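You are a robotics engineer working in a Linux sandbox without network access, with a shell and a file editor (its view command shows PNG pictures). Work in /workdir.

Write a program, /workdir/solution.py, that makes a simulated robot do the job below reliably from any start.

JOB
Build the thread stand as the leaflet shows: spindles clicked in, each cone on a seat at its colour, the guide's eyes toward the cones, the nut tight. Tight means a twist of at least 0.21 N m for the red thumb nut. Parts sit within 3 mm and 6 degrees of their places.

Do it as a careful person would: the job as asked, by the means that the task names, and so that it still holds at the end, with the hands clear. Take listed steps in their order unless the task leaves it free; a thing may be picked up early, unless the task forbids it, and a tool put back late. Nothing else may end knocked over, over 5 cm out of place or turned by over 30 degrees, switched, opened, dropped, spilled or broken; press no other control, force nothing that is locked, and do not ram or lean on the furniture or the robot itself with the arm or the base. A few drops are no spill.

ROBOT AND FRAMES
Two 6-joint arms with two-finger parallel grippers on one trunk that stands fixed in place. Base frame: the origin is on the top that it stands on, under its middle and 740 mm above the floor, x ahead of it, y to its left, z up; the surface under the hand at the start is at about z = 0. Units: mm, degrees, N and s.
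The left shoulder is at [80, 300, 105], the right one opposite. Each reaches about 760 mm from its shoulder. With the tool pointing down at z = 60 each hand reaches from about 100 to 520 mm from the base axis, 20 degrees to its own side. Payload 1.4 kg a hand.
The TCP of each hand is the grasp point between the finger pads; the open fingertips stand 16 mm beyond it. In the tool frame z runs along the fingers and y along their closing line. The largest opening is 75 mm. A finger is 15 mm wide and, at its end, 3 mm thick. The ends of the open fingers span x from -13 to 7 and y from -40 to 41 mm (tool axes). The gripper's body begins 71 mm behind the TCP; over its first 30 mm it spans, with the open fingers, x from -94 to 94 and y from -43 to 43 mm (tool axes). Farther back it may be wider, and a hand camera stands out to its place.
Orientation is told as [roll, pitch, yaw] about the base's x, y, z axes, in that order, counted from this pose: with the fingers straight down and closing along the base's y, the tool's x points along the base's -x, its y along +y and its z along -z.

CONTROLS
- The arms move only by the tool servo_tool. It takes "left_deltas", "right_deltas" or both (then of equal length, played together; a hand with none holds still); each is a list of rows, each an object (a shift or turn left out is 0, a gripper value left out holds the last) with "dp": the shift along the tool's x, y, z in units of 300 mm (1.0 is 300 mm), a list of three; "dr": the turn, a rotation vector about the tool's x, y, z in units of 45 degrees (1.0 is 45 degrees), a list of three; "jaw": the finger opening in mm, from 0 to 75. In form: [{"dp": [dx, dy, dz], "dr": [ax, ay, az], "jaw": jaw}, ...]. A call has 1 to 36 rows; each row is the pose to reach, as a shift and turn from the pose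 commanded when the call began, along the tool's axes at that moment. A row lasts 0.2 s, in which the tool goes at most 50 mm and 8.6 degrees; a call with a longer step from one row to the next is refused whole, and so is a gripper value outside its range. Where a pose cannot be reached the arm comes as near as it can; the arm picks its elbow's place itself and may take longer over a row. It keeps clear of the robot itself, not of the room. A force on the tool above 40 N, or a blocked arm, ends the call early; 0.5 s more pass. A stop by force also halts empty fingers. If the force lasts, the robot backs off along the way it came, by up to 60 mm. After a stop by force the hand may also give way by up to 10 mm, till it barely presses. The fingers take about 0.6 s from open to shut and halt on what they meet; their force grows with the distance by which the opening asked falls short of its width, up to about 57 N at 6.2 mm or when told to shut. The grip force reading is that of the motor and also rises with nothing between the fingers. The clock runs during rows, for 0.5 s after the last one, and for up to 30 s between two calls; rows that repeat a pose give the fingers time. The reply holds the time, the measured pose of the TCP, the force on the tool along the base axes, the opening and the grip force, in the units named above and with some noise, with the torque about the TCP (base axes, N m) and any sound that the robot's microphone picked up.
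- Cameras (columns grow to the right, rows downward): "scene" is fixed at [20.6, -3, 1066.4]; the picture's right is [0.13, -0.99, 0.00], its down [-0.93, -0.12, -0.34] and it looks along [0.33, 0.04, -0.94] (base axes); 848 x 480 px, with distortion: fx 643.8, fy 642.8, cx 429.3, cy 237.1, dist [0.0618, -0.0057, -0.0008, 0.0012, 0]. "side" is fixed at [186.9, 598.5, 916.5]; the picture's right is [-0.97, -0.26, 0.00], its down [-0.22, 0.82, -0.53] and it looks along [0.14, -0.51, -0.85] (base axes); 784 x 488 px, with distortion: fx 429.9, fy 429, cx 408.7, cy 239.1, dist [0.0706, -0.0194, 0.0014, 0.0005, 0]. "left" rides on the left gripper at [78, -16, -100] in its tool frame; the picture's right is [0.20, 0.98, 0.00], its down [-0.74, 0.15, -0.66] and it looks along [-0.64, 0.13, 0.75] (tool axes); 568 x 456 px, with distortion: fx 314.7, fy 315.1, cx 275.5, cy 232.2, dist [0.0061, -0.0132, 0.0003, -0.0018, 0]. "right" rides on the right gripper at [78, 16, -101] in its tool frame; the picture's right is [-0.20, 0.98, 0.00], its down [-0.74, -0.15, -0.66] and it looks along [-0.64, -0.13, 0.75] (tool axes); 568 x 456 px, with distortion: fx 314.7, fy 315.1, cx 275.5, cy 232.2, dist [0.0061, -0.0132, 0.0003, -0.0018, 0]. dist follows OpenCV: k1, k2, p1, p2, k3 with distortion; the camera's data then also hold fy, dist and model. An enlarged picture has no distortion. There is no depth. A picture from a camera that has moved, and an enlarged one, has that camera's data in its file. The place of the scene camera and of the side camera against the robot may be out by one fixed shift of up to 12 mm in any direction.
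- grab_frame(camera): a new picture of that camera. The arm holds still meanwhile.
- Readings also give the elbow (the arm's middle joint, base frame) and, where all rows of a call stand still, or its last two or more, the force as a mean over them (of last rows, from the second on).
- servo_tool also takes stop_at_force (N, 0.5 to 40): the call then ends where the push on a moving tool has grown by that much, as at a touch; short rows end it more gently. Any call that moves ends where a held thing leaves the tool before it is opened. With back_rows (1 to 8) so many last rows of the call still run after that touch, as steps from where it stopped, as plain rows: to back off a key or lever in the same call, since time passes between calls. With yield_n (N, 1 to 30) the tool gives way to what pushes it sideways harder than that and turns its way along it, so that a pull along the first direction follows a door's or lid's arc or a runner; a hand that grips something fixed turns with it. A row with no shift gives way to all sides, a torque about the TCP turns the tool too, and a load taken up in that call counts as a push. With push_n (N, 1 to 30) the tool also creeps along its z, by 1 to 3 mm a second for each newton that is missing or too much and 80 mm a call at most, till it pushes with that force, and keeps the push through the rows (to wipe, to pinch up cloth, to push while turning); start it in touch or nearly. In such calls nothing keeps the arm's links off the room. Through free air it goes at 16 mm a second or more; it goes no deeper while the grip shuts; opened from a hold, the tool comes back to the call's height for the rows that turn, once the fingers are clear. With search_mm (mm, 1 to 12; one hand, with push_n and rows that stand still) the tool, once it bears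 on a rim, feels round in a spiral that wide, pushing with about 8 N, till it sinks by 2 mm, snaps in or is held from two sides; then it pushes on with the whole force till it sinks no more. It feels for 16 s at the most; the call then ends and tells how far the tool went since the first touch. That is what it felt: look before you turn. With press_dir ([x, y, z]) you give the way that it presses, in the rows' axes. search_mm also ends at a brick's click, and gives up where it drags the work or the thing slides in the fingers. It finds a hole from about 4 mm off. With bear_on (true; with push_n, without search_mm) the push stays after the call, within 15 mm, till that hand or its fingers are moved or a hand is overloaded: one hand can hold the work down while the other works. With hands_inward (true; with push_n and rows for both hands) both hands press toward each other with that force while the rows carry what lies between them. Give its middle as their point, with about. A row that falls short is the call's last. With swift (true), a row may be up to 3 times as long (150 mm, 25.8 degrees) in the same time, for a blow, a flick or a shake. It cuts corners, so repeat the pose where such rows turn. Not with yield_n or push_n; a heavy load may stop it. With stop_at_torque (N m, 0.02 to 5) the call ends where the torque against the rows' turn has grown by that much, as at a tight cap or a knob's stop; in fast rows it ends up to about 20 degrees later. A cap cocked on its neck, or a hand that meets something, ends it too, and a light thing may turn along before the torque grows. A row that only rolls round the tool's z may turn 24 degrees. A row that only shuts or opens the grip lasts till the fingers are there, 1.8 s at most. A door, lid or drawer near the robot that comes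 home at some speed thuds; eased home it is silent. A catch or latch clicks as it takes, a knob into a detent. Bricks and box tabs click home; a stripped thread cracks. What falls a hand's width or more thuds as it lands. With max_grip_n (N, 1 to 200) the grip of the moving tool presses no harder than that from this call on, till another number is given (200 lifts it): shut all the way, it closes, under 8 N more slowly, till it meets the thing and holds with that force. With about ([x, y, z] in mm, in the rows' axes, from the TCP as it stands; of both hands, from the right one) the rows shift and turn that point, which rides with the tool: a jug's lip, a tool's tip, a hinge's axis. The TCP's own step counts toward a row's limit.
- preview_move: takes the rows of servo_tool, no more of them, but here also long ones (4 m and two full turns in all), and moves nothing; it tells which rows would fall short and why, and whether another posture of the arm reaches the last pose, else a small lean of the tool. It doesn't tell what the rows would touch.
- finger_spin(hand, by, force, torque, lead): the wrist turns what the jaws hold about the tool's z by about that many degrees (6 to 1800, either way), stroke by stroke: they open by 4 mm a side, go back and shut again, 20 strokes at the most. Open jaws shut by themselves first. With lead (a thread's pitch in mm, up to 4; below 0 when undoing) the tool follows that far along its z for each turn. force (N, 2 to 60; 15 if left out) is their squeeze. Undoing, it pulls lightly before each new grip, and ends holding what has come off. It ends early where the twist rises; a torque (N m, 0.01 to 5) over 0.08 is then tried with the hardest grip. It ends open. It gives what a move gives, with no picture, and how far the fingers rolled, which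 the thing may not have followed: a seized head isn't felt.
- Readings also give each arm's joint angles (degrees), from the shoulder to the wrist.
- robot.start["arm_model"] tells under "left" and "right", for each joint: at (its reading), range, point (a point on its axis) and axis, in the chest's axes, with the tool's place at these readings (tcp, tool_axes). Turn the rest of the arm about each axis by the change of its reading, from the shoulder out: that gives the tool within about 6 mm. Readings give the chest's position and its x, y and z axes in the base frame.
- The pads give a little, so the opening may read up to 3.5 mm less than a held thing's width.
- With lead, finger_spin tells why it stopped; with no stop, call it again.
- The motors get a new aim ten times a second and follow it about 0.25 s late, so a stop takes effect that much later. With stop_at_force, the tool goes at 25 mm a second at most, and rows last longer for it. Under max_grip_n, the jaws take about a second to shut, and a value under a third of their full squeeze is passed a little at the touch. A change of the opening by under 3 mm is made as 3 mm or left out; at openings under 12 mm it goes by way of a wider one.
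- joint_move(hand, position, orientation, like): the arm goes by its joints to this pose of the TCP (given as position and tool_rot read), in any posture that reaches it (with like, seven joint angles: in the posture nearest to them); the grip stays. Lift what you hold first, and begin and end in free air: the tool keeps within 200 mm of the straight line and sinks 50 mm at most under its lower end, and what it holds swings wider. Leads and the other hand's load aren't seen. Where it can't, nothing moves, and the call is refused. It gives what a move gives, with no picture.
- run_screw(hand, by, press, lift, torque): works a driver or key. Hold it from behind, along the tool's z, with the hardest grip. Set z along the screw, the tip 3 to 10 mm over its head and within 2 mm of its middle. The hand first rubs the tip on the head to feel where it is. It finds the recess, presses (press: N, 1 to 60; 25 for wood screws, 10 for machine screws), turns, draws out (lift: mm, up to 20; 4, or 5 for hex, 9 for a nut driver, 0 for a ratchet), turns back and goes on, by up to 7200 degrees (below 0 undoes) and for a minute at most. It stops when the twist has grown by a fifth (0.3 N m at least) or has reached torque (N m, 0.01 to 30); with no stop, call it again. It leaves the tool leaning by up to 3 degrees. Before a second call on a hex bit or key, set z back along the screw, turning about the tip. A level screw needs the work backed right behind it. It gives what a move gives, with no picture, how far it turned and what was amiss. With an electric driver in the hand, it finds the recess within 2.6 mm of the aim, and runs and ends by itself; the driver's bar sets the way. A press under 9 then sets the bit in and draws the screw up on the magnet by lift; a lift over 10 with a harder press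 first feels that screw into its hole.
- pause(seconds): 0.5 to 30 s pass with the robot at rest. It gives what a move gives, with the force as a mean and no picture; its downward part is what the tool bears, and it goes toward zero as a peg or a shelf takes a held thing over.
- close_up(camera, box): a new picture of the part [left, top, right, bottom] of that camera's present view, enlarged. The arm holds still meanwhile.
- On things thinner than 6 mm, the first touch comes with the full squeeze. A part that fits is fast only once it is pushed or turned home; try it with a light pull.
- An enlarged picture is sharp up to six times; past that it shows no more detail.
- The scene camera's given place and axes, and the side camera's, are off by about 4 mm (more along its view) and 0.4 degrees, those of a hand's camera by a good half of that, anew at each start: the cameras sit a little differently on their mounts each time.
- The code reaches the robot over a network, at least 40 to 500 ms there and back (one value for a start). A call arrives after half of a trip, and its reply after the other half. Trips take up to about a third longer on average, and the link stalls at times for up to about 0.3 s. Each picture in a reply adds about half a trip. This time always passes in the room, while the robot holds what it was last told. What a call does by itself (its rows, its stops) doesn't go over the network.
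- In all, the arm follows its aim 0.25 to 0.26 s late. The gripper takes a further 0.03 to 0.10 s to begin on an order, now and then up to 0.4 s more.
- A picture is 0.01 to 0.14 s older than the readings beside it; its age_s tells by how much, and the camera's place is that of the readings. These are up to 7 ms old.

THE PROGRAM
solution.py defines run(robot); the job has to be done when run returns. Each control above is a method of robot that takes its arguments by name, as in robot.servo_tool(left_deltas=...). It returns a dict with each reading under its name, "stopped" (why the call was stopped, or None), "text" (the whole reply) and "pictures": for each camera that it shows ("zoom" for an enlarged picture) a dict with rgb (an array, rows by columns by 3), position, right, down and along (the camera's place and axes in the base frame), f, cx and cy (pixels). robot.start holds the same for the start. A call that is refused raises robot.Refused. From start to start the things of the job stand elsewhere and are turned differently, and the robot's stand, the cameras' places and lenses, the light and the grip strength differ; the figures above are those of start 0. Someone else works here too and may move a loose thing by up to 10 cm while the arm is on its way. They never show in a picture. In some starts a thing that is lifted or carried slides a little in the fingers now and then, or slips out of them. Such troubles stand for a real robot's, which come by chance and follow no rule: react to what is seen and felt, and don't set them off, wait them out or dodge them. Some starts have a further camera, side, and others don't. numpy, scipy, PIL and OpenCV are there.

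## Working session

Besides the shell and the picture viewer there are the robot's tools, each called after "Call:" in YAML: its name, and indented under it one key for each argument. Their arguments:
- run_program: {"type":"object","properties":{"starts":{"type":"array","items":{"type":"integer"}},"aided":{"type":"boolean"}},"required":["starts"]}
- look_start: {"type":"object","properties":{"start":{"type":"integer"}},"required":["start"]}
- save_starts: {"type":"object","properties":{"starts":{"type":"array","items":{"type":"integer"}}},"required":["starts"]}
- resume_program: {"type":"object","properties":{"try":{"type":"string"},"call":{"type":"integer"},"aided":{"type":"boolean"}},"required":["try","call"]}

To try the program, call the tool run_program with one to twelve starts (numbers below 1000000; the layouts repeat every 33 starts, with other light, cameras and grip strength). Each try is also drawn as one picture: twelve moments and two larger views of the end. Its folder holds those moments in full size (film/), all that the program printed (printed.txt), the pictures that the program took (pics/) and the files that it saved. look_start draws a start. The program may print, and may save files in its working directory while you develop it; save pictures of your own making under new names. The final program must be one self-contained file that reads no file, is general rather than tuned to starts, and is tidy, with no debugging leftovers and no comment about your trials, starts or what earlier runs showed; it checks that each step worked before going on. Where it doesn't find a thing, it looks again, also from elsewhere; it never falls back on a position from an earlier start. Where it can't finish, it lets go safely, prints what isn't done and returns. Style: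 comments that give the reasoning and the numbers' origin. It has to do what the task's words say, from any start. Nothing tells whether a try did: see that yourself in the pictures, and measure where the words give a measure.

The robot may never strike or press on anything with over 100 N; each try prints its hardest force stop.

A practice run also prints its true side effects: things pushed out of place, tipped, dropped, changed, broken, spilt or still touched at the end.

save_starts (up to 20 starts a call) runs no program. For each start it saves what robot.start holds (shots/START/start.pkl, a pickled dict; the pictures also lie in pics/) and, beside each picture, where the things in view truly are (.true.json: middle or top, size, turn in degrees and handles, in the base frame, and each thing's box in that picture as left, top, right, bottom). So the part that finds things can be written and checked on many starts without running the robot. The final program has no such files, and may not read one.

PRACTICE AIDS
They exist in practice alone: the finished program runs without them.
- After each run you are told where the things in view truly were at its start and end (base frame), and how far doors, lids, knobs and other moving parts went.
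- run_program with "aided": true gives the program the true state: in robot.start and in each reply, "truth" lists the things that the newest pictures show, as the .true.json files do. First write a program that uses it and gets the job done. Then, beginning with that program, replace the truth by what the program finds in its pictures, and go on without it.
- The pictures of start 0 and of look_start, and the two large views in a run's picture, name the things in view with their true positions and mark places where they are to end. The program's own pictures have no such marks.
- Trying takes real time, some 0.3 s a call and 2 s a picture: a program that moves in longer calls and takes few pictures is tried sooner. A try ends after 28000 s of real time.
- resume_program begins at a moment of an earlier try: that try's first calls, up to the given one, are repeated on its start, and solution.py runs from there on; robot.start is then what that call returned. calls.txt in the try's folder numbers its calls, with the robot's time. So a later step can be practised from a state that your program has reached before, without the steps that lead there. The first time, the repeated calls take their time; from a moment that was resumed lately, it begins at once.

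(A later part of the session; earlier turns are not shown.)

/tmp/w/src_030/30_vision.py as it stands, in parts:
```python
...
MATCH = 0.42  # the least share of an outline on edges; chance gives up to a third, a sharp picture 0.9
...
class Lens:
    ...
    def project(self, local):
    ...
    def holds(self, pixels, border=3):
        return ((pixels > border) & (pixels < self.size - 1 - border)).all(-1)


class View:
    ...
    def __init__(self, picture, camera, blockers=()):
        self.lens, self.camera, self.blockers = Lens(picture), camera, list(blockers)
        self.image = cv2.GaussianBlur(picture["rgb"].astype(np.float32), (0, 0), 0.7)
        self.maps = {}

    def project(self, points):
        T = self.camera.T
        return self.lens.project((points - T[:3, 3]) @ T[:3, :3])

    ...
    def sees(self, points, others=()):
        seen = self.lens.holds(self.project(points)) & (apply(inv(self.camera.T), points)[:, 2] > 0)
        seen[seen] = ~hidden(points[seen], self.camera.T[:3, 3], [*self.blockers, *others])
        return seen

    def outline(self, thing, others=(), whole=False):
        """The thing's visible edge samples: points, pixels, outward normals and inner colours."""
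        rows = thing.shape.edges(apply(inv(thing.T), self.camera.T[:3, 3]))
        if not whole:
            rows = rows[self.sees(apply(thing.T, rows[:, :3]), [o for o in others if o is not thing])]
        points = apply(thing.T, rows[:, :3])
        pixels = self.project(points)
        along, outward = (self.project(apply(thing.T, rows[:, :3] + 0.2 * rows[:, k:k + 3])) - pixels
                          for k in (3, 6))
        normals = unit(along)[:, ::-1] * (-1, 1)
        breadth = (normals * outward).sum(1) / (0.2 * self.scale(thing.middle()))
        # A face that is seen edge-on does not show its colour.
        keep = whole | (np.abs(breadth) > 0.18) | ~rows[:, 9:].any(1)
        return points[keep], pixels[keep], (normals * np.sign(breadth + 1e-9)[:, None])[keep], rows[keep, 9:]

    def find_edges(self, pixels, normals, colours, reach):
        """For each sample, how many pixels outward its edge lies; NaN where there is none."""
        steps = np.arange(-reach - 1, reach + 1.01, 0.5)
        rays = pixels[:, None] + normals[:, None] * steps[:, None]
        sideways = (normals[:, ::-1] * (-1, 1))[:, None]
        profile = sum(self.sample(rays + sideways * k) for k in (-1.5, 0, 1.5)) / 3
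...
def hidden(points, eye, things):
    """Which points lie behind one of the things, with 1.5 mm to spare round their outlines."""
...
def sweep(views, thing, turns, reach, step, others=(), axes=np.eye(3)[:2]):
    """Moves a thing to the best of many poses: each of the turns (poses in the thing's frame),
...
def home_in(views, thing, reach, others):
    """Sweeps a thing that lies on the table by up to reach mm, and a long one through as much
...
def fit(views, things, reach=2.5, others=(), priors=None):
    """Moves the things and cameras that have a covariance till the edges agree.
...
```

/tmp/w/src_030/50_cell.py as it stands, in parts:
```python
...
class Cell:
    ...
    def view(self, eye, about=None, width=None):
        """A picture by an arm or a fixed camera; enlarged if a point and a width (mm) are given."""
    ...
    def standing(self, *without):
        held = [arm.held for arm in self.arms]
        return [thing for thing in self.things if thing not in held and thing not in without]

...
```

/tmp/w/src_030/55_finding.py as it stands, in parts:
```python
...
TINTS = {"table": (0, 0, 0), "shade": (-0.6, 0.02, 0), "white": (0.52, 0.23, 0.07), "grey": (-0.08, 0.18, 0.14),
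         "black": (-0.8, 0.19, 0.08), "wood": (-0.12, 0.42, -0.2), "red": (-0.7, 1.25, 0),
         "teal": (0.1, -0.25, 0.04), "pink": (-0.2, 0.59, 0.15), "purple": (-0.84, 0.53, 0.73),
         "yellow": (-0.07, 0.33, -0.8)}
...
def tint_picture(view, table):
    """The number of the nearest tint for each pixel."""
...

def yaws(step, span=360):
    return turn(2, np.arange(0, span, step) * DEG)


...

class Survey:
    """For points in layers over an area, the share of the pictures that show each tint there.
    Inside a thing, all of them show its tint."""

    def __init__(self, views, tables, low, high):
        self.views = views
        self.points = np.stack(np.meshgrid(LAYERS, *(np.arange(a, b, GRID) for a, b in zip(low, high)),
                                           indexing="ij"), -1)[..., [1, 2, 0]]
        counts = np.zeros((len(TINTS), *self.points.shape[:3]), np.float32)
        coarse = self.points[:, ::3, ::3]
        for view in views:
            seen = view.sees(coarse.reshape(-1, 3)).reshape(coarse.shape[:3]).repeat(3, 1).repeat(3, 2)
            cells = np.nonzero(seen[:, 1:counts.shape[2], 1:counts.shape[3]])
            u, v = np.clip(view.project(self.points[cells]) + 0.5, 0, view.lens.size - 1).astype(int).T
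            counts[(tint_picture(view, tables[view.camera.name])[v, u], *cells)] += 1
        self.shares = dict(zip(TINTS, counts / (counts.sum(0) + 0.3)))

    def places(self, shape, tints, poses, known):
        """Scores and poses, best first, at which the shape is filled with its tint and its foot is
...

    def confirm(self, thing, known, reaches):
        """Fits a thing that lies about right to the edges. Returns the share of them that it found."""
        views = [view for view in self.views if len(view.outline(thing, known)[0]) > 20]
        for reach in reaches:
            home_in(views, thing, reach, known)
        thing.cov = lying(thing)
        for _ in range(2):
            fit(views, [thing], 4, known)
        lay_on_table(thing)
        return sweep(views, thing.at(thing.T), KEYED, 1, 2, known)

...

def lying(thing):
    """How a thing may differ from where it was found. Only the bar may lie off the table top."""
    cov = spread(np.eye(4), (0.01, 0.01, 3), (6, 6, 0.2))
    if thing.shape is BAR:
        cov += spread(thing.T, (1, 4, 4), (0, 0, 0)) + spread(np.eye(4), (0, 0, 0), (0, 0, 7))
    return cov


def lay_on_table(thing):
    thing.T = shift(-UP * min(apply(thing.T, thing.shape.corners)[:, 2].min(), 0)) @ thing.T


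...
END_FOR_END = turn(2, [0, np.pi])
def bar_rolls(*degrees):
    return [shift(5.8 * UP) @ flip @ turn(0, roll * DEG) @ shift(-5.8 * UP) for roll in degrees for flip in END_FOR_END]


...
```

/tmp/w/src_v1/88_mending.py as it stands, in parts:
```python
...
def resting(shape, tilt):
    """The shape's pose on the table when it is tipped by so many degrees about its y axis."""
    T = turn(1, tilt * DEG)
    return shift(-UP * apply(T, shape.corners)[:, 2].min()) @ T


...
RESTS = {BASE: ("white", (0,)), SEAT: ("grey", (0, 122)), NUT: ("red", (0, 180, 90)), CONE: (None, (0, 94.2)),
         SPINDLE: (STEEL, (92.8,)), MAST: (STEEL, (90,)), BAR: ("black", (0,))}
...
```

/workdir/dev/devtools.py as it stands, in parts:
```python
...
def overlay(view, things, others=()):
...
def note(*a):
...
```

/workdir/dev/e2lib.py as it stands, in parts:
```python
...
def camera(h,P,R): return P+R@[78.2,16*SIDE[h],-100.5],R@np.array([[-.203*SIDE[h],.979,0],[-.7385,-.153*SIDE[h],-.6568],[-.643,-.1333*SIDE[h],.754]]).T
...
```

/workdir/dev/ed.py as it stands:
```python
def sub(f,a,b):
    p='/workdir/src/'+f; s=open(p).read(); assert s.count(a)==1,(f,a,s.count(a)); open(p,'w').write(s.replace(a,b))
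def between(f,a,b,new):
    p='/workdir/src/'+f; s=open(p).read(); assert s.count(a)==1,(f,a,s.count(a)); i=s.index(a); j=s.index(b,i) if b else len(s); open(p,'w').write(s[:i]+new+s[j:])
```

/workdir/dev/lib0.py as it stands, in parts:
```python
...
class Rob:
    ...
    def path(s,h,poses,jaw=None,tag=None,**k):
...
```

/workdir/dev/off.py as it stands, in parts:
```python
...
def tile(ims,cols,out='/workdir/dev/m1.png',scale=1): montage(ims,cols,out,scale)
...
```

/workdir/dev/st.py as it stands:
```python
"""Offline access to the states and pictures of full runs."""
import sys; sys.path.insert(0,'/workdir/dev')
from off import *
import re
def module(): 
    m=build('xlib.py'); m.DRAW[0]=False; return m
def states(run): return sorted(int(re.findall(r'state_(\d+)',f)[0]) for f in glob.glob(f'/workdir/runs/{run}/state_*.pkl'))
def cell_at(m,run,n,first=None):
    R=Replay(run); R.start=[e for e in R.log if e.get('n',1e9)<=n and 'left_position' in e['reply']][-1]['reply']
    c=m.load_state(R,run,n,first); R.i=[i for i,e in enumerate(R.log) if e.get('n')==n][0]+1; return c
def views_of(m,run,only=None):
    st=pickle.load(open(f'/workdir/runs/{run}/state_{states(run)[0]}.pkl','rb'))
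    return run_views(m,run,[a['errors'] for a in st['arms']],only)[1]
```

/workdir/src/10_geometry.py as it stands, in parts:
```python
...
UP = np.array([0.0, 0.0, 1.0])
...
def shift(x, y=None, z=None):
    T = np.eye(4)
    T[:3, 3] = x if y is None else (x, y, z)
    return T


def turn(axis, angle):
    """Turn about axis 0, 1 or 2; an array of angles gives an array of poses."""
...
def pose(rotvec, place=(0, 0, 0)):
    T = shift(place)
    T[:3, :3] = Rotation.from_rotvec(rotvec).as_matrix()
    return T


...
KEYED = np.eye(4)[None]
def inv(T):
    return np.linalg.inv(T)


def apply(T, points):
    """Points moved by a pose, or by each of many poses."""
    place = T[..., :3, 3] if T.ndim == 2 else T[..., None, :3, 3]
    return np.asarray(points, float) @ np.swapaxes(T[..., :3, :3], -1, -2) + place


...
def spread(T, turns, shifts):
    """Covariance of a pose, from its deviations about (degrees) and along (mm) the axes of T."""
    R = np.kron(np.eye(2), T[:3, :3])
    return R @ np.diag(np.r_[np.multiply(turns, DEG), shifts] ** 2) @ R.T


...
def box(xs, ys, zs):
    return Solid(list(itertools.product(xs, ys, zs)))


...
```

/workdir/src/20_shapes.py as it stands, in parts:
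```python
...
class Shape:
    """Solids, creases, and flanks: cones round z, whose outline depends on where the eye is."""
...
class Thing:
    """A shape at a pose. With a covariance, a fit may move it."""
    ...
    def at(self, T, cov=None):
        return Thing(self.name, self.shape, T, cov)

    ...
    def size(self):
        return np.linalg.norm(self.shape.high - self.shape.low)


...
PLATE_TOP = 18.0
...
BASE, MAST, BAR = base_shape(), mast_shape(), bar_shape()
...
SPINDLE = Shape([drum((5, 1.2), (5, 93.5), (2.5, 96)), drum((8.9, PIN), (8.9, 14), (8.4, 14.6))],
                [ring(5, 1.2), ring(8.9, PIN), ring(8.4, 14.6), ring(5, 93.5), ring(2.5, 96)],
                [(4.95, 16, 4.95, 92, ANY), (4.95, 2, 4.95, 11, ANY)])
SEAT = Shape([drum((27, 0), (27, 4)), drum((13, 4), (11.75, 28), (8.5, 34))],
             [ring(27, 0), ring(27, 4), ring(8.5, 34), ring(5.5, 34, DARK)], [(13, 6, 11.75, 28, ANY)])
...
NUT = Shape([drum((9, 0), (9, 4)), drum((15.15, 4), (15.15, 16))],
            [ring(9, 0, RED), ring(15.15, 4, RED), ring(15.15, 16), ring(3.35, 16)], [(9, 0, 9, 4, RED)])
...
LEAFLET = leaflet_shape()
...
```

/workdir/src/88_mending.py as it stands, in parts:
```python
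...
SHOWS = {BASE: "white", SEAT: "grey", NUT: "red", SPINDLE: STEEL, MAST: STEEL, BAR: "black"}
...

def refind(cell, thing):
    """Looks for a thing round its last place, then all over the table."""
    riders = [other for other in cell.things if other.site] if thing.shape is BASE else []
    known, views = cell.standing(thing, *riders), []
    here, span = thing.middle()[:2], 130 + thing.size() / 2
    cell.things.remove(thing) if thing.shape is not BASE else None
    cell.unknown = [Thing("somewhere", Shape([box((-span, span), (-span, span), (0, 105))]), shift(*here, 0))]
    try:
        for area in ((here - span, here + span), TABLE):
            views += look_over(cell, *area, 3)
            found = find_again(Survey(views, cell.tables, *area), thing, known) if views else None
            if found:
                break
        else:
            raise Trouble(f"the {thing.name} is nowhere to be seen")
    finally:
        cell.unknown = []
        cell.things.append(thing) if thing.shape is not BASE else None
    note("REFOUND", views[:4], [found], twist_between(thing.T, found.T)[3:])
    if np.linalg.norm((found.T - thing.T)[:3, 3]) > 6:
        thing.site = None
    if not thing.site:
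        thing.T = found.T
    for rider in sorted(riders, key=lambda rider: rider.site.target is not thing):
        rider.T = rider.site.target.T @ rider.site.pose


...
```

View /workdir/runs/031_start36/film.png

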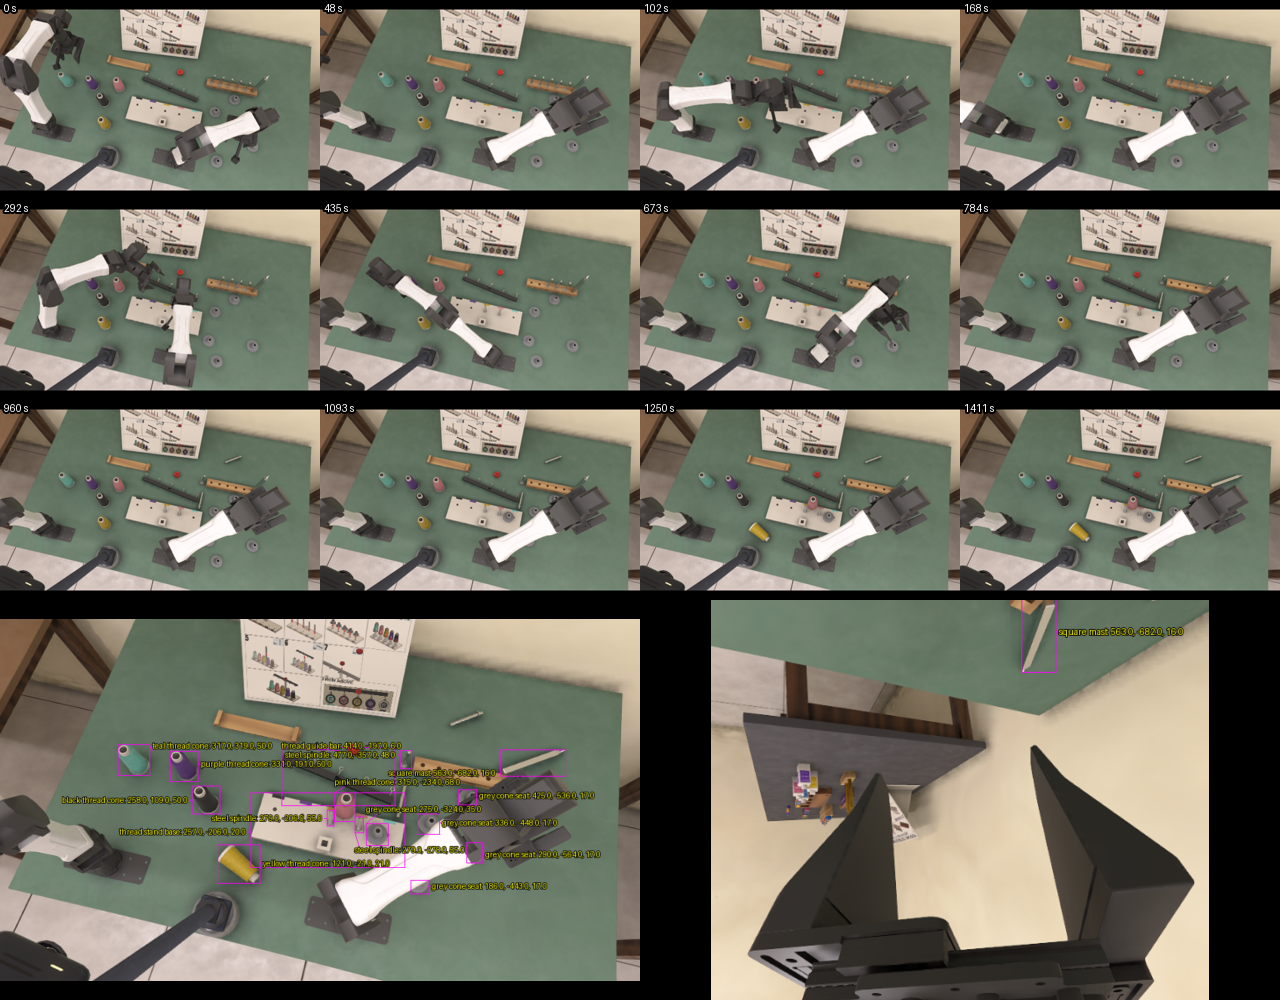

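```bash
cd /workdir; cat > /tmp/w/d1.py <<'EOF'
import sys; sys.path.insert(0,'/workdir/dev')
from st import *
m=module()
CASES=[]
for run in ('031_start36','031_start47'):
    L=open(f'/workdir/runs/{run}/notes.txt').read().split('\n')
    drops=[(int(l[1:l.index(']')]),l.split('DROP ')[1].split(' [')[0]) for l in L if 'DROP' in l]
    ends=[int(l[1:l.index(']')]) for l in L if 'STATE after' in l]
    sts=[int(l[1:l.index(']')]) for l in L if 'STATE dropped' in l]
    V=views_of(m,run,set(range(drops[0][0],2000)))
    for (n,name),s in zip(drops,sts):
        e=min(x for x in ends if x>n); ks=[k for k in V if n<k<e]
        print(run,n,name,s,len(ks),ks[:8])
    if run.endswith('36'): ims=[V[k].rgb for k in V if 268<k<300][:6]
    else: ims+=[V[k].rgb for k in V if 448<k<480][:6]
    del V
tile([i[...,::-1] for i in ims],4,scale=0.75)
EOF
python3 /tmp/w/d1.py
```

```text
031_start36 171 seat lift 172 7 [178, 180, 182, 184, 186, 188, 190]
031_start36 205 teal cone lift 206 9 [213, 215, 217, 219, 221, 223, 225, 227]
031_start36 242 nut carry 243 6 [247, 249, 251, 253, 255, 257]
031_start36 268 spindle carry 269 35 [274, 276, 278, 280, 282, 284, 287, 289]
031_start36 357 spindle late 358 7 [363, 365, 367, 369, 371, 373, 375]
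031_start36 385 spindle lift 386 34 [390, 392, 394, 396, 398, 400, 404, 406]
031_start36 470 seat late 471 7 [478, 480, 482, 484, 486, 488, 490]
031_start36 505 seat carry 506 6 [512, 514, 516, 518, 520, 522]
031_start36 534 pink cone late 535 9 [539, 541, 543, 545, 547, 549, 551, 553]
031_start36 567 yellow cone carry 568 9 [574, 576, 578, 580, 583, 587, 589, 591]
031_start36 607 mast lift 608 7 [614, 616, 618, 620, 622, 624, 626]
031_start36 638 bar lift 639 13 [645, 647, 649, 651, 655, 657, 659, 661]
031_start47 159 seat lift 160 6 [166, 168, 170, 172, 174, 176]
031_start47 186 teal cone lift 187 8 [191, 193, 195, 197, 199, 201, 203, 205]
031_start47 217 nut carry 218 5 [222, 224, 226, 228, 230]
031_start47 241 spindle carry 242 37 [246, 248, 250, 252, 254, 256, 258, 260]
031_start47 334 spindle late 335 36 [339, 341, 343, 346, 348, 350, 352, 354]
031_start47 424 spindle lift 425 5 [429, 431, 433, 435, 437]
031_start47 448 seat late 449 36 [455, 457, 459, 461, 463, 465, 467, 471]
031_start47 539 seat carry 540 8 [546, 548, 550, 552, 554, 556, 558, 560]
031_start47 571 pink cone late 572 9 [576, 578, 580, 583, 585, 587, 589, 591]
031_start47 604 yellow cone carry 605 9 [609, 611, 613, 616, 618, 620, 622, 624]
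031_start47 637 mast lift 638 7 [644, 646, 648, 650, 652, 654, 656]
```

View /workdir/dev/m1.png

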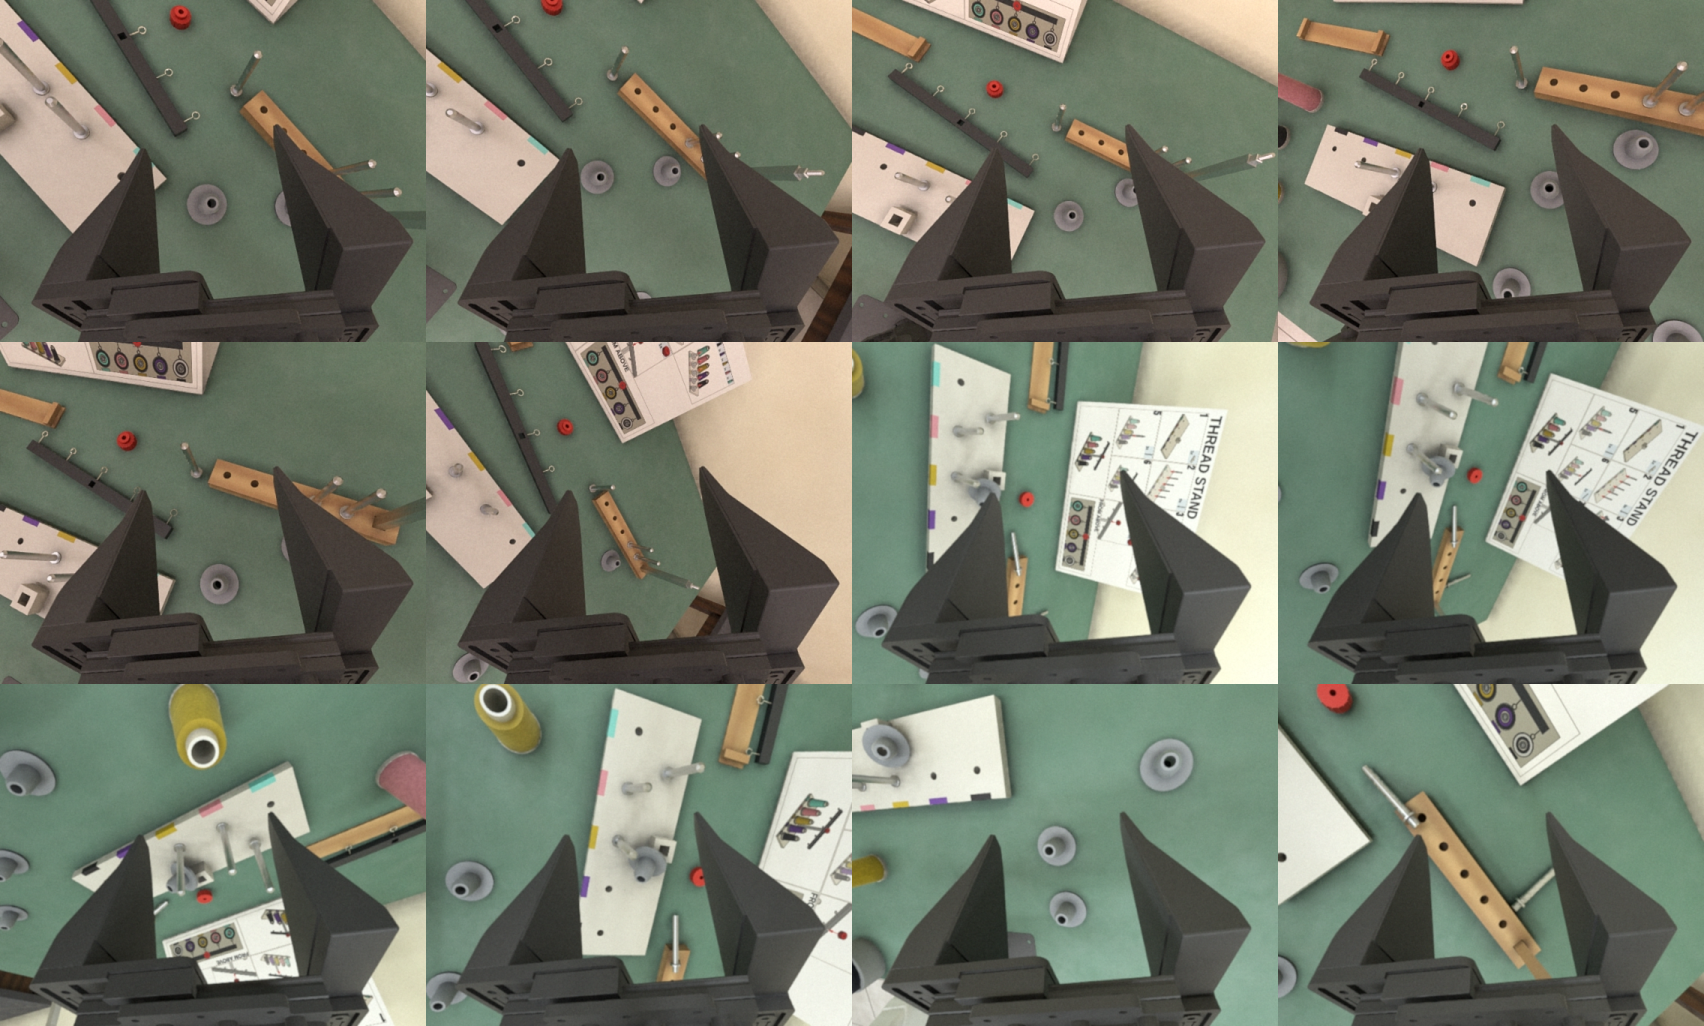

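```bash
cd /workdir; cat > /tmp/w/e1.py <<'EOF'
import sys; sys.path.insert(0,'/workdir/dev')
from ed import *
sub('55_finding.py','''def yaws(step''','''def thin_picture(view):
    """Where something thin stands out from what lies behind it, as bright steel does in any colour."""
    behind = cv2.medianBlur(np.clip(view.image, 0, 255).astype(np.uint8), 31)
    stands_out = np.abs(np.log((view.image + 4) / (behind + 4.0))).max(-1) > 0.1
    return cv2.morphologyEx(stands_out.astype(np.uint8), cv2.MORPH_CLOSE, np.ones((5, 5), np.uint8))


def yaws(step''')
sub('55_finding.py','''counts = np.zeros((len(TINTS), *self.points.shape[:3]), np.float32)''','''counts = np.zeros((len(TINTS) + 1, *self.points.shape[:3]), np.float32)''')
sub('55_finding.py','''        self.shares = dict(zip(TINTS, counts / (counts.sum(0) + 0.3)))''','''            counts[(-1, *cells)] += thin_picture(view)[v, u]
        self.shares = dict(zip((*TINTS, "thin"), counts / (counts[:-1].sum(0) + 0.3)))''')
between('55_finding.py','    def confirm(','def lying(','''    def confirm(self, thing, known, reaches, tumbled=False):
        """Fits a thing that lies about right to the edges. Returns the share of them that it found.
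        A thing that has tumbled may lie at any slant and height."""
        views = [view for view in self.views if len(view.outline(thing, known)[0]) > 20]
        for reach in reaches:
            if tumbled:
                middle, angle = shift(apply(inv(thing.T), thing.middle())), 1.5 * reach / thing.size()
                tips = [middle @ pose(np.multiply(axis, angle)) @ inv(middle) for axis in
                        itertools.product((0, -1, 1), (0, -1, 1), (0, -1, 1) if thing.shape is BAR else (0,))]
                sweep(views, thing, tips, reach, reach / 3, known, np.eye(3))
            else:
                home_in(views, thing, reach, known)
        thing.cov = spread(thing.T, (5, 5, 20 * (thing.shape in (MAST, BAR)) + 0.01), (5, 5, 5)) if tumbled else lying(thing)
        for _ in range(2):
            fit(views, [thing], 4, known)
        lay_on_table(thing)
        return sweep(views, thing.at(thing.T), KEYED, 1, 2, known)

    def find(self, name, shape, tint, poses, known, variants=KEYED, tumbled=False):
        """The best match for a thing, or None. Variants are turns that its colour cannot tell apart."""
        best, merit = None, 0
        # The leaflet's white merges with the wall's, so its colour places it poorly.
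        reaches = (60, 20) if shape is LEAFLET else (12, 6, 3) if tumbled else (8 + Thing(name, shape, None).size() / 30,)
        for colour, T in self.places(shape, tint, poses, known)[:5]:
            for variant in variants if colour + 1.5 > merit else ():
                thing = Thing(name, shape, T @ variant)
                edges = self.confirm(thing, known, reaches, tumbled)
                note("candidate", [thing], float(colour), float(edges))
                if edges > MATCH and thing.seen > 20 and colour + 2 * edges > merit:
                    best = thing
                    merit = best.merit = colour + 2 * edges
        return best


''')
between('88_mending.py','STEEL =','def refind','''SHOWS = {BASE: "white", SEAT: "grey", NUT: "red", SPINDLE: "thin", MAST: "thin", BAR: "black"}


def attitudes(thing, tilts, heights):
    """Poses at these tilts and heights, turned all round in steps that move the ends by 10 mm."""
    step = min(1150 / thing.size(), 30)
    return np.vstack([shift(UP * height) @ (KEYED if tilt % 180 == 0 and thing.shape not in (BASE, BAR, MAST) else yaws(step))
                      @ resting(thing.shape, tilt) for tilt in tilts for height in heights])


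def find_again(survey, thing, known):
    """The best match for a thing: at one of its likely poses, else resting on the table, else at
    any slant, on the table or on the base."""
    tint = SHOWS.get(thing.shape, thing.name.split()[0])
    variants = {BAR: bar_rolls(0, -90), BASE: END_FOR_END, MAST: turn(2, [0, np.pi / 4])}.get(thing.shape, KEYED)
    for T in (thing.T, *thing.haunts):
        match = thing.at(T)
        edges = survey.confirm(match, known, (4,))
        note("likely", [match], float(edges))
        if edges > 0.55 and match.seen > 40:
            return match
    found = [survey.find(thing.name, thing.shape, tint, attitudes(thing, RESTS[thing.shape], [7 * (thing.shape is BAR)]),
                         known, variants)]
    if thing.shape is not BASE:
        tilts = np.arange(0, 181, min(1400 / thing.size(), 30))
        found.append(survey.find(thing.name, thing.shape, tint, attitudes(thing, tilts[:6] if thing.shape is BAR else tilts,
                                                                          (0, PLATE_TOP)), known, variants, True))
    return max(filter(None, found), key=lambda match: match.merit, default=None)


''')
EOF
python3 /tmp/w/e1.py
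cat > dev/drops.py <<'EOF'
"""Offline test of find_again on the drops of run 031: python3 dev/drops.py run [indices]"""
import sys; sys.path.insert(0,'/workdir/dev')
from st import *
import time
m=module(); run=sys.argv[1]; only=[int(a) for a in sys.argv[2:]]
L=open(f'/workdir/runs/{run}/notes.txt').read().split('\n'); num=lambda l:int(l[1:l.index(']')])
drops=[(num(l),l.split('DROP ')[1]) for l in L if 'DROP' in l]; ends=[num(l) for l in L if 'STATE after' in l]; sts=[num(l) for l in L if 'STATE dropped' in l]
ims=[]
for i,((n,name),s) in enumerate(zip(drops,sts)):
    if only and i not in only: continue
    e=min(x for x in ends if x>n); V=views_of(m,run,set(range(n+1,e))); views=list(V.values())
    if len(views)>20 and not os.environ.get('ALL'): views=views[:7]
    c=cell_at(m,run,s); p=np.array([float(x) for x in name.split('[')[1].strip(']').split()])
    thing=min(c.things,key=lambda t:np.linalg.norm(t.T[:3,3]-p)); known=c.standing(thing); c.things=known
    here,span=thing.middle()[:2],130+thing.size()/2; t0=time.time(); print('==',i,name,len(views))
    area=m.TABLE if len(views)>20 else (here-span,here+span)
    f=m.find_again(m.Survey(views,c.tables,*area),thing,known); m.note('RESULT',[f] if f else None,time.time()-t0)
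    if f:
        vs=sorted(views,key=lambda v:-len(v.outline(f,known)[0]))[:2]
        for v in vs:
            im=m.overlay(v,[f],known); u,w=v.project(f.middle()).astype(int); im=np.pad(im,((80,80),(80,80),(0,0)))[w:w+160,u:u+160]
            ims.append(cv2.putText(cv2.resize(im,(240,240)),str(i),(3,15),0,.5,(0,255,255)))
if ims: tile(ims,8,f'/workdir/dev/m{run[-1]}.png')
EOF
export OMP_NUM_THREADS=1; (python3 dev/drops.py 031_start36 > /tmp/w/o36.txt 2>&1 &  python3 dev/drops.py 031_start47 > /tmp/w/o47.txt 2>&1; wait); grep -E "==|RESULT|Error" /tmp/w/o36.txt /tmp/w/o47.txt -h | cut -c1-150
```

```text
== 0 seat lift [ 337.52 -450.66   48.42] 7
[0] RESULT <seat [ 338.4 -450.6    0.3] lean 0.2 yaw -0.0 sup 0.82/690> 6.18
== 1 teal cone lift [326.91 318.49  35.05] 9
[0] RESULT <teal cone [328.  318.4   4.2] lean 0.5 yaw 112.1 sup 0.70/1352> 21.68
== 2 nut carry [ 450.59 -208.    110.19] 6
[0] RESULT <nut [ 499.3 -223.4    0.1] lean 0.5 yaw 0.0 sup 0.75/352> 3.60
== 3 spindle carry [ 482.18 -362.59   64.18] 7
[0] RESULT <spindle [ 554.4 -185.9   83.4] lean 141.4 yaw -179.9 sup 0.45/162> 16.35
== 4 spindle late [ 318.91 -368.16   56.87] 7
[0] RESULT <spindle [ 333.6 -370.     9.8] lean 92.8 yaw 177.8 sup 0.46/404> 17.76
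== 5 spindle lift [ 481.01 -572.07   49.68] 7
[0] RESULT <spindle [ 479.7 -645.5   10.1] lean 55.8 yaw 105.2 sup 0.46/322> 17.28
== 6 seat late [ 278.   -326.03  138.77] 7
[0] RESULT <seat [ 277.9 -326.6   16.2] lean 0.6 yaw 178.8 sup 0.77/723> 6.75
== 7 seat carry [ 287.94 -570.99  122.48] 6
[0] RESULT <seat [ 291.9 -566.6    0.6] lean 0.6 yaw 0.0 sup 0.77/662> 5.10
== 8 pink cone late [ 320.06 -236.13  121.8 ] 9
[0] RESULT <pink cone [ 320.3 -235.7   17.4] lean 0.3 yaw 112.1 sup 0.85/1233> 20.99
== 9 yellow cone carry [211.72  10.58  86.55] 9
[0] RESULT <yellow cone [149.1  23.4  25.4] lean 94.2 yaw 63.8 sup 0.65/728> 22.67
== 10 mast lift [ 481.62 -615.93   52.56] 7
[0] RESULT <mast [ 461.2 -642.    22.6] lean 94.8 yaw -171.6 sup 0.57/396> 124.70
== 11 bar lift [ 408.17 -201.24   38.66] 13
[0] RESULT <bar [ 405.2 -196.9    3.7] lean 0.9 yaw 79.4 sup 0.71/2296> 63.88
== 0 seat lift [ 306.89 -595.77   46.3 ] 6
[0] RESULT <seat [ 316.8 -591.7    0.2] lean 0.0 yaw 0.1 sup 0.85/698> 5.50
== 1 teal cone lift [375.74 305.86  47.68] 8
[0] RESULT <teal cone [376.8 306.3   3.1] lean 0.6 yaw -154.5 sup 0.86/1427> 20.93
== 2 nut carry [ 492.87 -257.75   68.07] 5
[0] RESULT <nut [ 491.5 -256.6    1.3] lean 0.6 yaw -0.0 sup 0.89/275> 2.91
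== 3 spindle carry [ 465.51 -439.09   59.68] 7
[0] RESULT <spindle [ 580.4 -407.7   56.9] lean 124.3 yaw -106.0 sup 0.47/268> 17.37
== 4 spindle late [ 390.87 -115.79   66.35] 7
[0] RESULT <spindle [ 399.7 -210.4   47.7] lean 117.5 yaw 113.3 sup 0.44/257> 17.74
== 5 spindle lift [ 479.13 -578.86   49.8 ] 5
[0] RESULT <spindle [ 507.  -579.3    9.6] lean 92.8 yaw -177.4 sup 0.59/249> 14.00
== 6 seat late [ 393.66 -228.3   138.45] 7
[0] RESULT <seat [ 386.1 -229.5   14.8] lean 13.8 yaw 39.1 sup 0.41/202> 9.01
== 7 seat carry [ 247.92 -440.79  115.74] 8
[0] RESULT <seat [ 248.  -443.6    0.1] lean 0.0 yaw -0.1 sup 0.86/1058> 6.60
== 8 pink cone late [ 354.27 -122.94  138.3 ] 9
[0] RESULT <pink cone [ 358.2 -117.3   43.4] lean 94.2 yaw -129.8 sup 0.75/805> 22.17
== 9 yellow cone carry [ 221.57 -115.18   78.19] 9
[0] RESULT <yellow cone [ 221.4 -114.7    0.5] lean 0.0 yaw 0.2 sup 0.77/1108> 22.33
== 10 mast lift [ 478.19 -620.3    53.69] 7
[0] RESULT <mast [ 671.7 -635.9    7. ] lean 90.0 yaw 0.0 sup 0.41/170> 113.86
```

```bash
cd /workdir; sed -n 1,97p src/20_shapes.py | grep -n -A32 "^class Shape"; tail -5 /tmp/w/o47.txt | cut -c1-150; grep -A14 -E "^== (3|4|6|10) " /tmp/w/o47.txt | cut -c1-130
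```

```text
40:class Shape:
41-    """Solids, creases, and flanks: cones round z, whose outline depends on where the eye is."""
42-
43-    def __init__(self, solids, creases=(), flanks=()):
44-        self.solids = solids
45-        self.creases = np.vstack([np.zeros((0, 12)), *creases])
46-        self.flanks = flanks
47-        self.corners = np.vstack([solid.corners for solid in solids])
48-        self.low, self.high = self.corners.min(0), self.corners.max(0)
49-
50-    def edges(self, eye):
51-        rows = [self.creases]
52-        for r0, z0, r1, z1, colour in self.flanks:
53-            grazing = (r0 + (r1 - r0) * (eye[2] - z0) / (z1 - z0)) / max(np.hypot(*eye[:2]), 1e-6)
54-            if abs(grazing) < 0.9:
55-                for side in (-1, 1):
56-                    a = np.arctan2(eye[1], eye[0]) + side * np.arccos(grazing)
57-                    out = np.array([np.cos(a), np.sin(a), 0])
58-                    rows.append(line(out * r0 + UP * z0, out * r1 + UP * z1, out, colour,
59-                                     min(3.0, abs(z1 - z0) / 8)))
60-        rows = np.vstack(rows)
61-        return rows[~self.hides(rows[:, :3], eye, -0.15)]
62-
63-    def hides(self, points, eye, grow):
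64-        hidden = np.zeros(len(points), bool)
65-        rays = unit(points - eye)
66-        for solid in self.solids:
67-            # Only rays that pass its bounding sphere need the full test.
68-            offset = solid.middle - eye
69-            near = ~hidden & (offset @ offset - (rays @ offset) ** 2 < (solid.radius + 3) ** 2)
70-            hidden[near] = solid.hides(points[near], eye, grow)
71-        return hidden
72-
[0] candidate <mast [ 632.2 -407.7  191.6] lean 172.1 yaw 2.1 sup 0.29/100> 0.64 0.32
[0] candidate <mast [ 645.  -420.9  190.8] lean 170.7 yaw -37.7 sup 0.30/114> 0.64 0.30
[0] candidate <mast [ 667.6 -632.3    9. ] lean 85.9 yaw -132.7 sup 0.55/387> 0.61 0.68
[0] candidate <mast [ 675.2 -636.3    9.8] lean 88.2 yaw -90.9 sup 0.47/215> 0.61 0.68
[0] RESULT <mast [ 671.7 -635.9    7. ] lean 90.0 yaw 0.0 sup 0.41/170> 113.86
== 3 spindle carry [ 465.51 -439.09   59.68] 7
[0] likely <spindle [ 467.3 -439.4   60.4] lean 1.2 yaw -85.5 sup 0.28/241> 0.31
[0] candidate <spindle [ 614.  -266.4    9.6] lean 92.8 yaw 92.1 sup 0.54/140> 0.86 0.43
[0] candidate <spindle [ 614.1 -328.3    9.7] lean 92.8 yaw 92.1 sup 0.54/225> 0.84 0.40
[0] candidate <spindle [ 463.2 -525.5    9.6] lean 92.8 yaw 91.3 sup 0.42/210> 0.78 0.37
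[0] candidate <spindle [ 463.7 -616.9    9.6] lean 92.8 yaw -91.4 sup 0.43/192> 0.77 0.39
[0] candidate <spindle [ 618.4 -420.2    9.6] lean 92.8 yaw -93.2 sup 0.27/45> 0.75 0.04
[0] candidate <spindle [ 609.  -276.5    4.7] lean 68.0 yaw -76.1 sup 0.40/248> 0.89 0.47
[0] candidate <spindle [ 615.3 -314.4    8. ] lean 67.1 yaw -80.4 sup 0.41/275> 0.88 0.48
[0] candidate <spindle [ 479.3 -615.8   11.7] lean 61.1 yaw 89.4 sup 0.37/285> 0.88 0.38
[0] candidate <spindle [ 580.4 -407.7   56.9] lean 124.3 yaw -106.0 sup 0.47/268> 0.86 0.49
[0] candidate <spindle [ 615.7 -451.5    6.3] lean 58.3 yaw 67.4 sup 0.49/346> 0.86 0.42
[0] RESULT <spindle [ 580.4 -407.7   56.9] lean 124.3 yaw -106.0 sup 0.47/268> 17.37
== 4 spindle late [ 390.87 -115.79   66.35] 7
[0] likely <spindle [ 392.1 -115.1   67.5] lean 0.2 yaw -38.4 sup 0.30/163> 0.33
[0] candidate <spindle [ 426.  -166.3    9.6] lean 92.8 yaw 88.9 sup 0.23/38> 0.74 0.24
[0] candidate <spindle [ 420.4 -295.7    9.6] lean 92.8 yaw -94.3 sup 0.28/23> 0.71 0.07
[0] candidate <spindle [ 427.  -110.1    9.6] lean 92.8 yaw 89.2 sup 0.36/69> 0.70 0.35
[0] candidate <spindle [526.7 -45.1   9.6] lean 92.8 yaw -97.6 sup 0.34/187> 0.66 0.44
[0] candidate <spindle [472.3  58.3   9.6] lean 92.8 yaw 91.7 sup 0.33/192> 0.65 0.34
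[0] candidate <spindle [476.9  35.9  71.5] lean 136.6 yaw -145.1 sup 0.49/165> 0.81 0.57
[0] candidate <spindle [544.2  52.3   2.5] lean 42.3 yaw -149.1 sup 0.53/163> 0.80 0.41
[0] candidate <spindle [ 423.5 -239.1    7.1] lean 45.1 yaw 118.9 sup 0.29/139> 0.80 0.34
[0] candidate <spindle [508.4 -37.5  43.9] lean 114.9 yaw -99.1 sup 0.35/201> 0.79 0.49
[0] candidate <spindle [ 399.7 -210.4   47.7] lean 117.5 yaw 113.3 sup 0.44/257> 0.75 0.62
[0] RESULT <spindle [ 399.7 -210.4   47.7] lean 117.5 yaw 113.3 sup 0.44/257> 17.74
== 5 spindle lift [ 479.13 -578.86   49.8 ] 5
[0] likely <spindle [ 480.2 -581.3   56.8] lean 0.3 yaw -89.3 sup 0.15/98> 0.16
--
== 6 seat late [ 393.66 -228.3   138.45] 7
[0] likely <seat [ 390.4 -223.3  138.9] lean 0.3 yaw 85.3 sup 0.19/117> 0.32
[0] candidate <seat [ 376.1 -241.8   25.2] lean 122.0 yaw 25.8 sup 0.40/132> 0.18 0.39
[0] candidate <seat [ 383.4 -247.    25.2] lean 122.0 yaw -124.2 sup 0.41/105> 0.18 0.43
[0] candidate <seat [ 472.  -359.8   25.3] lean 122.0 yaw -71.2 sup 0.23/134> 0.16 0.18
[0] candidate <seat [ 386.1 -229.5   14.8] lean 13.8 yaw 39.1 sup 0.41/202> 0.72 0.44
[0] candidate <seat [ 382.6 -131.9   49.1] lean 134.5 yaw -140.8 sup 0.25/104> 0.35 0.29
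[0] candidate <seat [ 227.6 -421.4   41.1] lean 78.8 yaw 89.4 sup 0.23/73> 0.30 0.26
[0] candidate <seat [ 217.9 -395.9   70.3] lean 121.6 yaw 102.7 sup 0.18/21> 0.29 0.32
[0] candidate <seat [ 467.8 -361.9   25.3] lean 69.4 yaw 13.7 sup 0.34/225> 0.21 0.45
[0] RESULT <seat [ 386.1 -229.5   14.8] lean 13.8 yaw 39.1 sup 0.41/202> 9.01
== 7 seat carry [ 247.92 -440.79  115.74] 8
[0] likely <seat [ 250.5 -438.1  115.7] lean 0.5 yaw 5.5 sup 0.09/85> 0.15
[0] candidate <seat [ 248.  -443.6    0.1] lean 0.0 yaw -0.1 sup 0.86/1058> 0.87 0.86
[0] candidate <seat [ 248.  -443.6    0.1] lean 0.3 yaw -0.0 sup 0.87/1064> 0.87 0.86
--
== 10 mast lift [ 478.19 -620.3    53.69] 7
[0] likely <mast [ 478.7 -624.2   54.6] lean 0.4 yaw -91.1 sup 0.18/65> 0.37
[0] candidate <mast [ 493.4 -626.5    7. ] lean 90.0 yaw 174.3 sup 0.43/224> 0.64 0.71
[0] candidate <mast [ 497.  -627.4    9.9] lean 90.0 yaw 86.2 sup 0.29/157> 0.64 0.61
[0] candidate <mast [ 671.7 -635.9    7. ] lean 90.0 yaw 0.0 sup 0.41/170> 0.63 0.76
[0] candidate <mast [ 671.8 -634.7    9.9] lean 90.0 yaw -88.4 sup 0.25/109> 0.63 0.73
[0] candidate <mast [ 381.  -531.8  148.2] lean 138.2 yaw -119.6 sup 0.38/293> 0.78 0.47
[0] candidate <mast [ 381.4 -529.8  149.1] lean 140.0 yaw 179.5 sup 0.34/271> 0.78 0.52
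[0] candidate <mast [ 472.1 -451.4   14.4] lean 50.6 yaw -99.5 sup 0.29/292> 0.74 0.44
[0] candidate <mast [ 468.7 -440.3    9. ] lean 45.0 yaw -69.1 sup 0.36/319> 0.74 0.50
[0] candidate <mast [ 579.7 -540.9  117.9] lean 124.1 yaw 29.5 sup 0.27/219> 0.65 0.37
[0] candidate <mast [ 562.4 -542.5  137.9] lean 135.0 yaw -17.3 sup 0.27/160> 0.65 0.39
[0] candidate <mast [ 632.2 -407.7  191.6] lean 172.1 yaw 2.1 sup 0.29/100> 0.64 0.32
[0] candidate <mast [ 645.  -420.9  190.8] lean 170.7 yaw -37.7 sup 0.30/114> 0.64 0.30
[0] candidate <mast [ 667.6 -632.3    9. ] lean 85.9 yaw -132.7 sup 0.55/387> 0.61 0.68
```

```bash
cd /workdir; cat > /tmp/w/e1.py <<'EOF'
import sys; sys.path.insert(0,'/workdir/dev')
from ed import *
sub('30_vision.py','''        self.maps = {}
''','''        self.maps, self.ignored = {}, np.zeros(self.image.shape[:2], np.uint8)
''')
sub('30_vision.py','''        seen = self.lens.holds(self.project(points)) & (apply(inv(self.camera.T), points)[:, 2] > 0)
        seen[seen] = ~hidden(points[seen], self.camera.T[:3, 3], [*self.blockers, *others])
        return seen
''','''        pixels = self.project(points)
        seen = self.lens.holds(pixels) & (apply(inv(self.camera.T), points)[:, 2] > 0)
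        seen[seen] = self.ignored[tuple(pixels[seen].astype(int).T[::-1])] == 0
        seen[seen] = ~hidden(points[seen], self.camera.T[:3, 3], [*self.blockers, *others])
        return seen

    def ignore(self, things, ignored=1):
        """Leaves out the pixels that show these things, and three more all round."""
        for thing in things:
            for solid in thing.shape.solids:
                hull = cv2.convexHull(self.project(apply(thing.T, solid.corners)).astype(np.int32))
                cv2.fillConvexPoly(self.ignored, hull, ignored)
                cv2.polylines(self.ignored, [hull], True, ignored, 7)
''')
sub('55_finding.py','''            counts[(tint_picture(view, tables[view.camera.name])[v, u], *cells)] += 1
            counts[(-1, *cells)] += thin_picture(view)[v, u]
''','''            heeded = 1 - view.ignored[v, u]
            counts[(tint_picture(view, tables[view.camera.name])[v, u], *cells)] += heeded
            counts[(-1, *cells)] += heeded * thin_picture(view)[v, u]
''')
between('88_mending.py','def attitudes(','def refind','''def tumbles(thing):
    """Poses in which a dropped thing may come to rest, on the table or on the base: upright, or
    leaning on something no higher than a cone. The steps move its ends by about 10 mm."""
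    step, round_part = min(1200 / thing.size(), 30), thing.shape not in (BAR, MAST)
    rests = [resting(thing.shape, tilt) for tilt in (*RESTS[thing.shape][1:], *np.arange(step, 181, step))]
    poses = np.vstack([KEYED if round_part else yaws(step),
                       *(yaws(step) @ T for T in rests if apply(T, thing.shape.corners)[:, 2].max() < 110)])
    return np.vstack([poses, shift(PLATE_TOP * UP) @ poses])


def find_again(cell, views, area, thing, known):
    """The best match for a thing, at one of its likely poses or in any way that it can lie."""
    for view in views:
        view.ignored[:] = 0
    for T in (thing.T, *thing.haunts):
        match = thing.at(T)
        edges = confirm(views, match, known, (4,))
        note("likely", [match], float(edges))
        if edges > 0.55 and match.seen > 40:
            return match
    tint = SHOWS.get(thing.shape, thing.name.split()[0])
    if thing.shape is BASE:
        return Survey(views, cell.tables, *area).find(thing.name, BASE, tint, yaws(3, 180), known, END_FOR_END)
    # The other things' edges and print would match by chance. Only the base's top is plain.
    top = Thing("top", Shape([box((-170, 170), (-46, 50), (PLATE_TOP - 1, PLATE_TOP))]), known[0].T)
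    for view in views:
        view.ignore(known[:1])
        view.ignore([top], 0)
        view.ignore(known[1:] + [arm.body()[-1] for arm in cell.arms])
    # Colour tells neither which end of a rod is which, nor on which face a square one lies.
    upended = [shift(0, 0, thing.shape.high[2] * k) @ turn(1, k * np.pi) for k in (0, 1)]
    variants = {BAR: bar_rolls(0, 90, 180, -90), SPINDLE: upended, NUT: upended,
                MAST: [T @ roll for T in upended for roll in yaws(45, 90)]}.get(thing.shape, KEYED)
    return Survey(views, cell.tables, *area).find(thing.name, thing.shape, tint, tumbles(thing), known, variants, True)


''')
sub('88_mending.py','find_again(Survey(views, cell.tables, *area), thing, known) if views else None','find_again(cell, views, area, thing, known) if views else None')
s=open('/workdir/src/55_finding.py').read()
i=s.index('    def confirm('); j=s.index('    def find(')
body=s[i:j]; s=s[:i]+s[j:]
body='\n'.join(l[4:] for l in body.split('\n')).replace('def confirm(self, thing','def confirm(views, thing').replace('self.views','views')
s=s.replace('class Survey:',body.rstrip()+'\n\n\nclass Survey:').replace('self.confirm(thing,','confirm(self.views, thing,')
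open('/workdir/src/55_finding.py','w').write(s)
EOF
python3 /tmp/w/e1.py; sed -i 's/f=m.find_again(m.Survey(views,c.tables,\*area),thing,known)/f=m.find_again(c,views,area,thing,known)/' dev/drops.py
export OMP_NUM_THREADS=1; (python3 dev/drops.py 031_start36 > /tmp/w/o36.txt 2>&1 &  python3 dev/drops.py 031_start47 > /tmp/w/o47.txt 2>&1; wait); grep -E "==|RESULT|Error" /tmp/w/o36.txt /tmp/w/o47.txt -h | cut -c1-150
```

```text
== 0 seat lift [ 337.52 -450.66   48.42] 7
[0] RESULT <seat [ 338.4 -450.6    0.3] lean 0.2 yaw -0.0 sup 0.82/690> 6.14
== 1 teal cone lift [326.91 318.49  35.05] 9
[0] RESULT <teal cone [328.1 318.4   4.2] lean 0.5 yaw 107.2 sup 0.70/1352> 22.15
== 2 nut carry [ 450.59 -208.    110.19] 6
[0] RESULT <nut [ 499.3 -223.4    0.1] lean 0.5 yaw 0.0 sup 0.75/352> 5.08
== 3 spindle carry [ 482.18 -362.59   64.18] 7
[0] RESULT <spindle [ 480.9 -361.4   -0.3] lean 0.2 yaw 48.9 sup 0.76/618> 12.58
== 4 spindle late [ 318.91 -368.16   56.87] 7
[0] RESULT <spindle [ 334.8 -370.2    9.4] lean 92.3 yaw 174.2 sup 0.54/452> 16.14
== 5 spindle lift [ 481.01 -572.07   49.68] 7
[0] RESULT <spindle [ 627.4 -465.8    8.7] lean 89.0 yaw 100.4 sup 0.55/321> 16.00
== 6 seat late [ 278.   -326.03  138.77] 7
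[0] RESULT <seat [ 277.9 -326.6   16.2] lean 0.6 yaw 172.3 sup 0.76/707> 5.77
== 7 seat carry [ 287.94 -570.99  122.48] 6
[0] RESULT <seat [ 291.9 -566.6    0.6] lean 0.6 yaw 0.0 sup 0.77/662> 5.10
== 8 pink cone late [ 320.06 -236.13  121.8 ] 9
[0] RESULT <pink cone [ 320.2 -235.6   17.4] lean 0.4 yaw 136.4 sup 0.83/840> 20.91
== 9 yellow cone carry [211.72  10.58  86.55] 9
[0] RESULT <yellow cone [149.5  23.3  28.8] lean 96.4 yaw 63.6 sup 0.67/703> 19.76
== 10 mast lift [ 481.62 -615.93   52.56] 7
[0] RESULT <mast [ 508.5 -608.2   25.8] lean 96.4 yaw 92.3 sup 0.66/498> 42.96
== 11 bar lift [ 408.17 -201.24   38.66] 13
[0] RESULT <bar [ 404.6 -197.7   16.5] lean 178.2 yaw -100.6 sup 0.74/1723> 88.50
== 0 seat lift [ 306.89 -595.77   46.3 ] 6
[0] RESULT <seat [ 316.8 -591.7    0.3] lean 0.3 yaw -0.0 sup 0.85/699> 5.81
== 1 teal cone lift [375.74 305.86  47.68] 8
[0] RESULT <teal cone [376.8 306.3   3. ] lean 0.6 yaw -126.1 sup 0.86/1463> 21.75
== 2 nut carry [ 492.87 -257.75   68.07] 5
[0] RESULT <nut [ 491.5 -256.6    1.3] lean 0.6 yaw -0.0 sup 0.89/275> 3.29
== 3 spindle carry [ 465.51 -439.09   59.68] 7
[0] RESULT None 18.08
== 4 spindle late [ 390.87 -115.79   66.35] 7
[0] RESULT <spindle [ 395.  -210.1   64.1] lean 121.5 yaw -44.4 sup 0.29/138> 21.60
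== 5 spindle lift [ 479.13 -578.86   49.8 ] 5
[0] RESULT <spindle [ 503.4 -581.2    8.6] lean 88.8 yaw 23.8 sup 0.56/182> 11.58
== 6 seat late [ 393.66 -228.3   138.45] 7
[0] RESULT <seat [ 384.3 -243.3   32.3] lean 27.6 yaw 72.5 sup 0.28/163> 6.11
== 7 seat carry [ 247.92 -440.79  115.74] 8
[0] RESULT <seat [ 248.  -443.6    0.1] lean 0.3 yaw -0.0 sup 0.87/1064> 6.02
== 8 pink cone late [ 354.27 -122.94  138.3 ] 9
[0] RESULT None 19.42
== 9 yellow cone carry [ 221.57 -115.18   78.19] 9
[0] RESULT <yellow cone [ 221.9 -114.4    0.6] lean 0.4 yaw -0.0 sup 0.78/1086> 21.02
== 10 mast lift [ 478.19 -620.3    53.69] 7
[0] RESULT <mast [ 491.5 -625.7   29.3] lean 97.6 yaw -155.5 sup 0.71/398> 42.65
```

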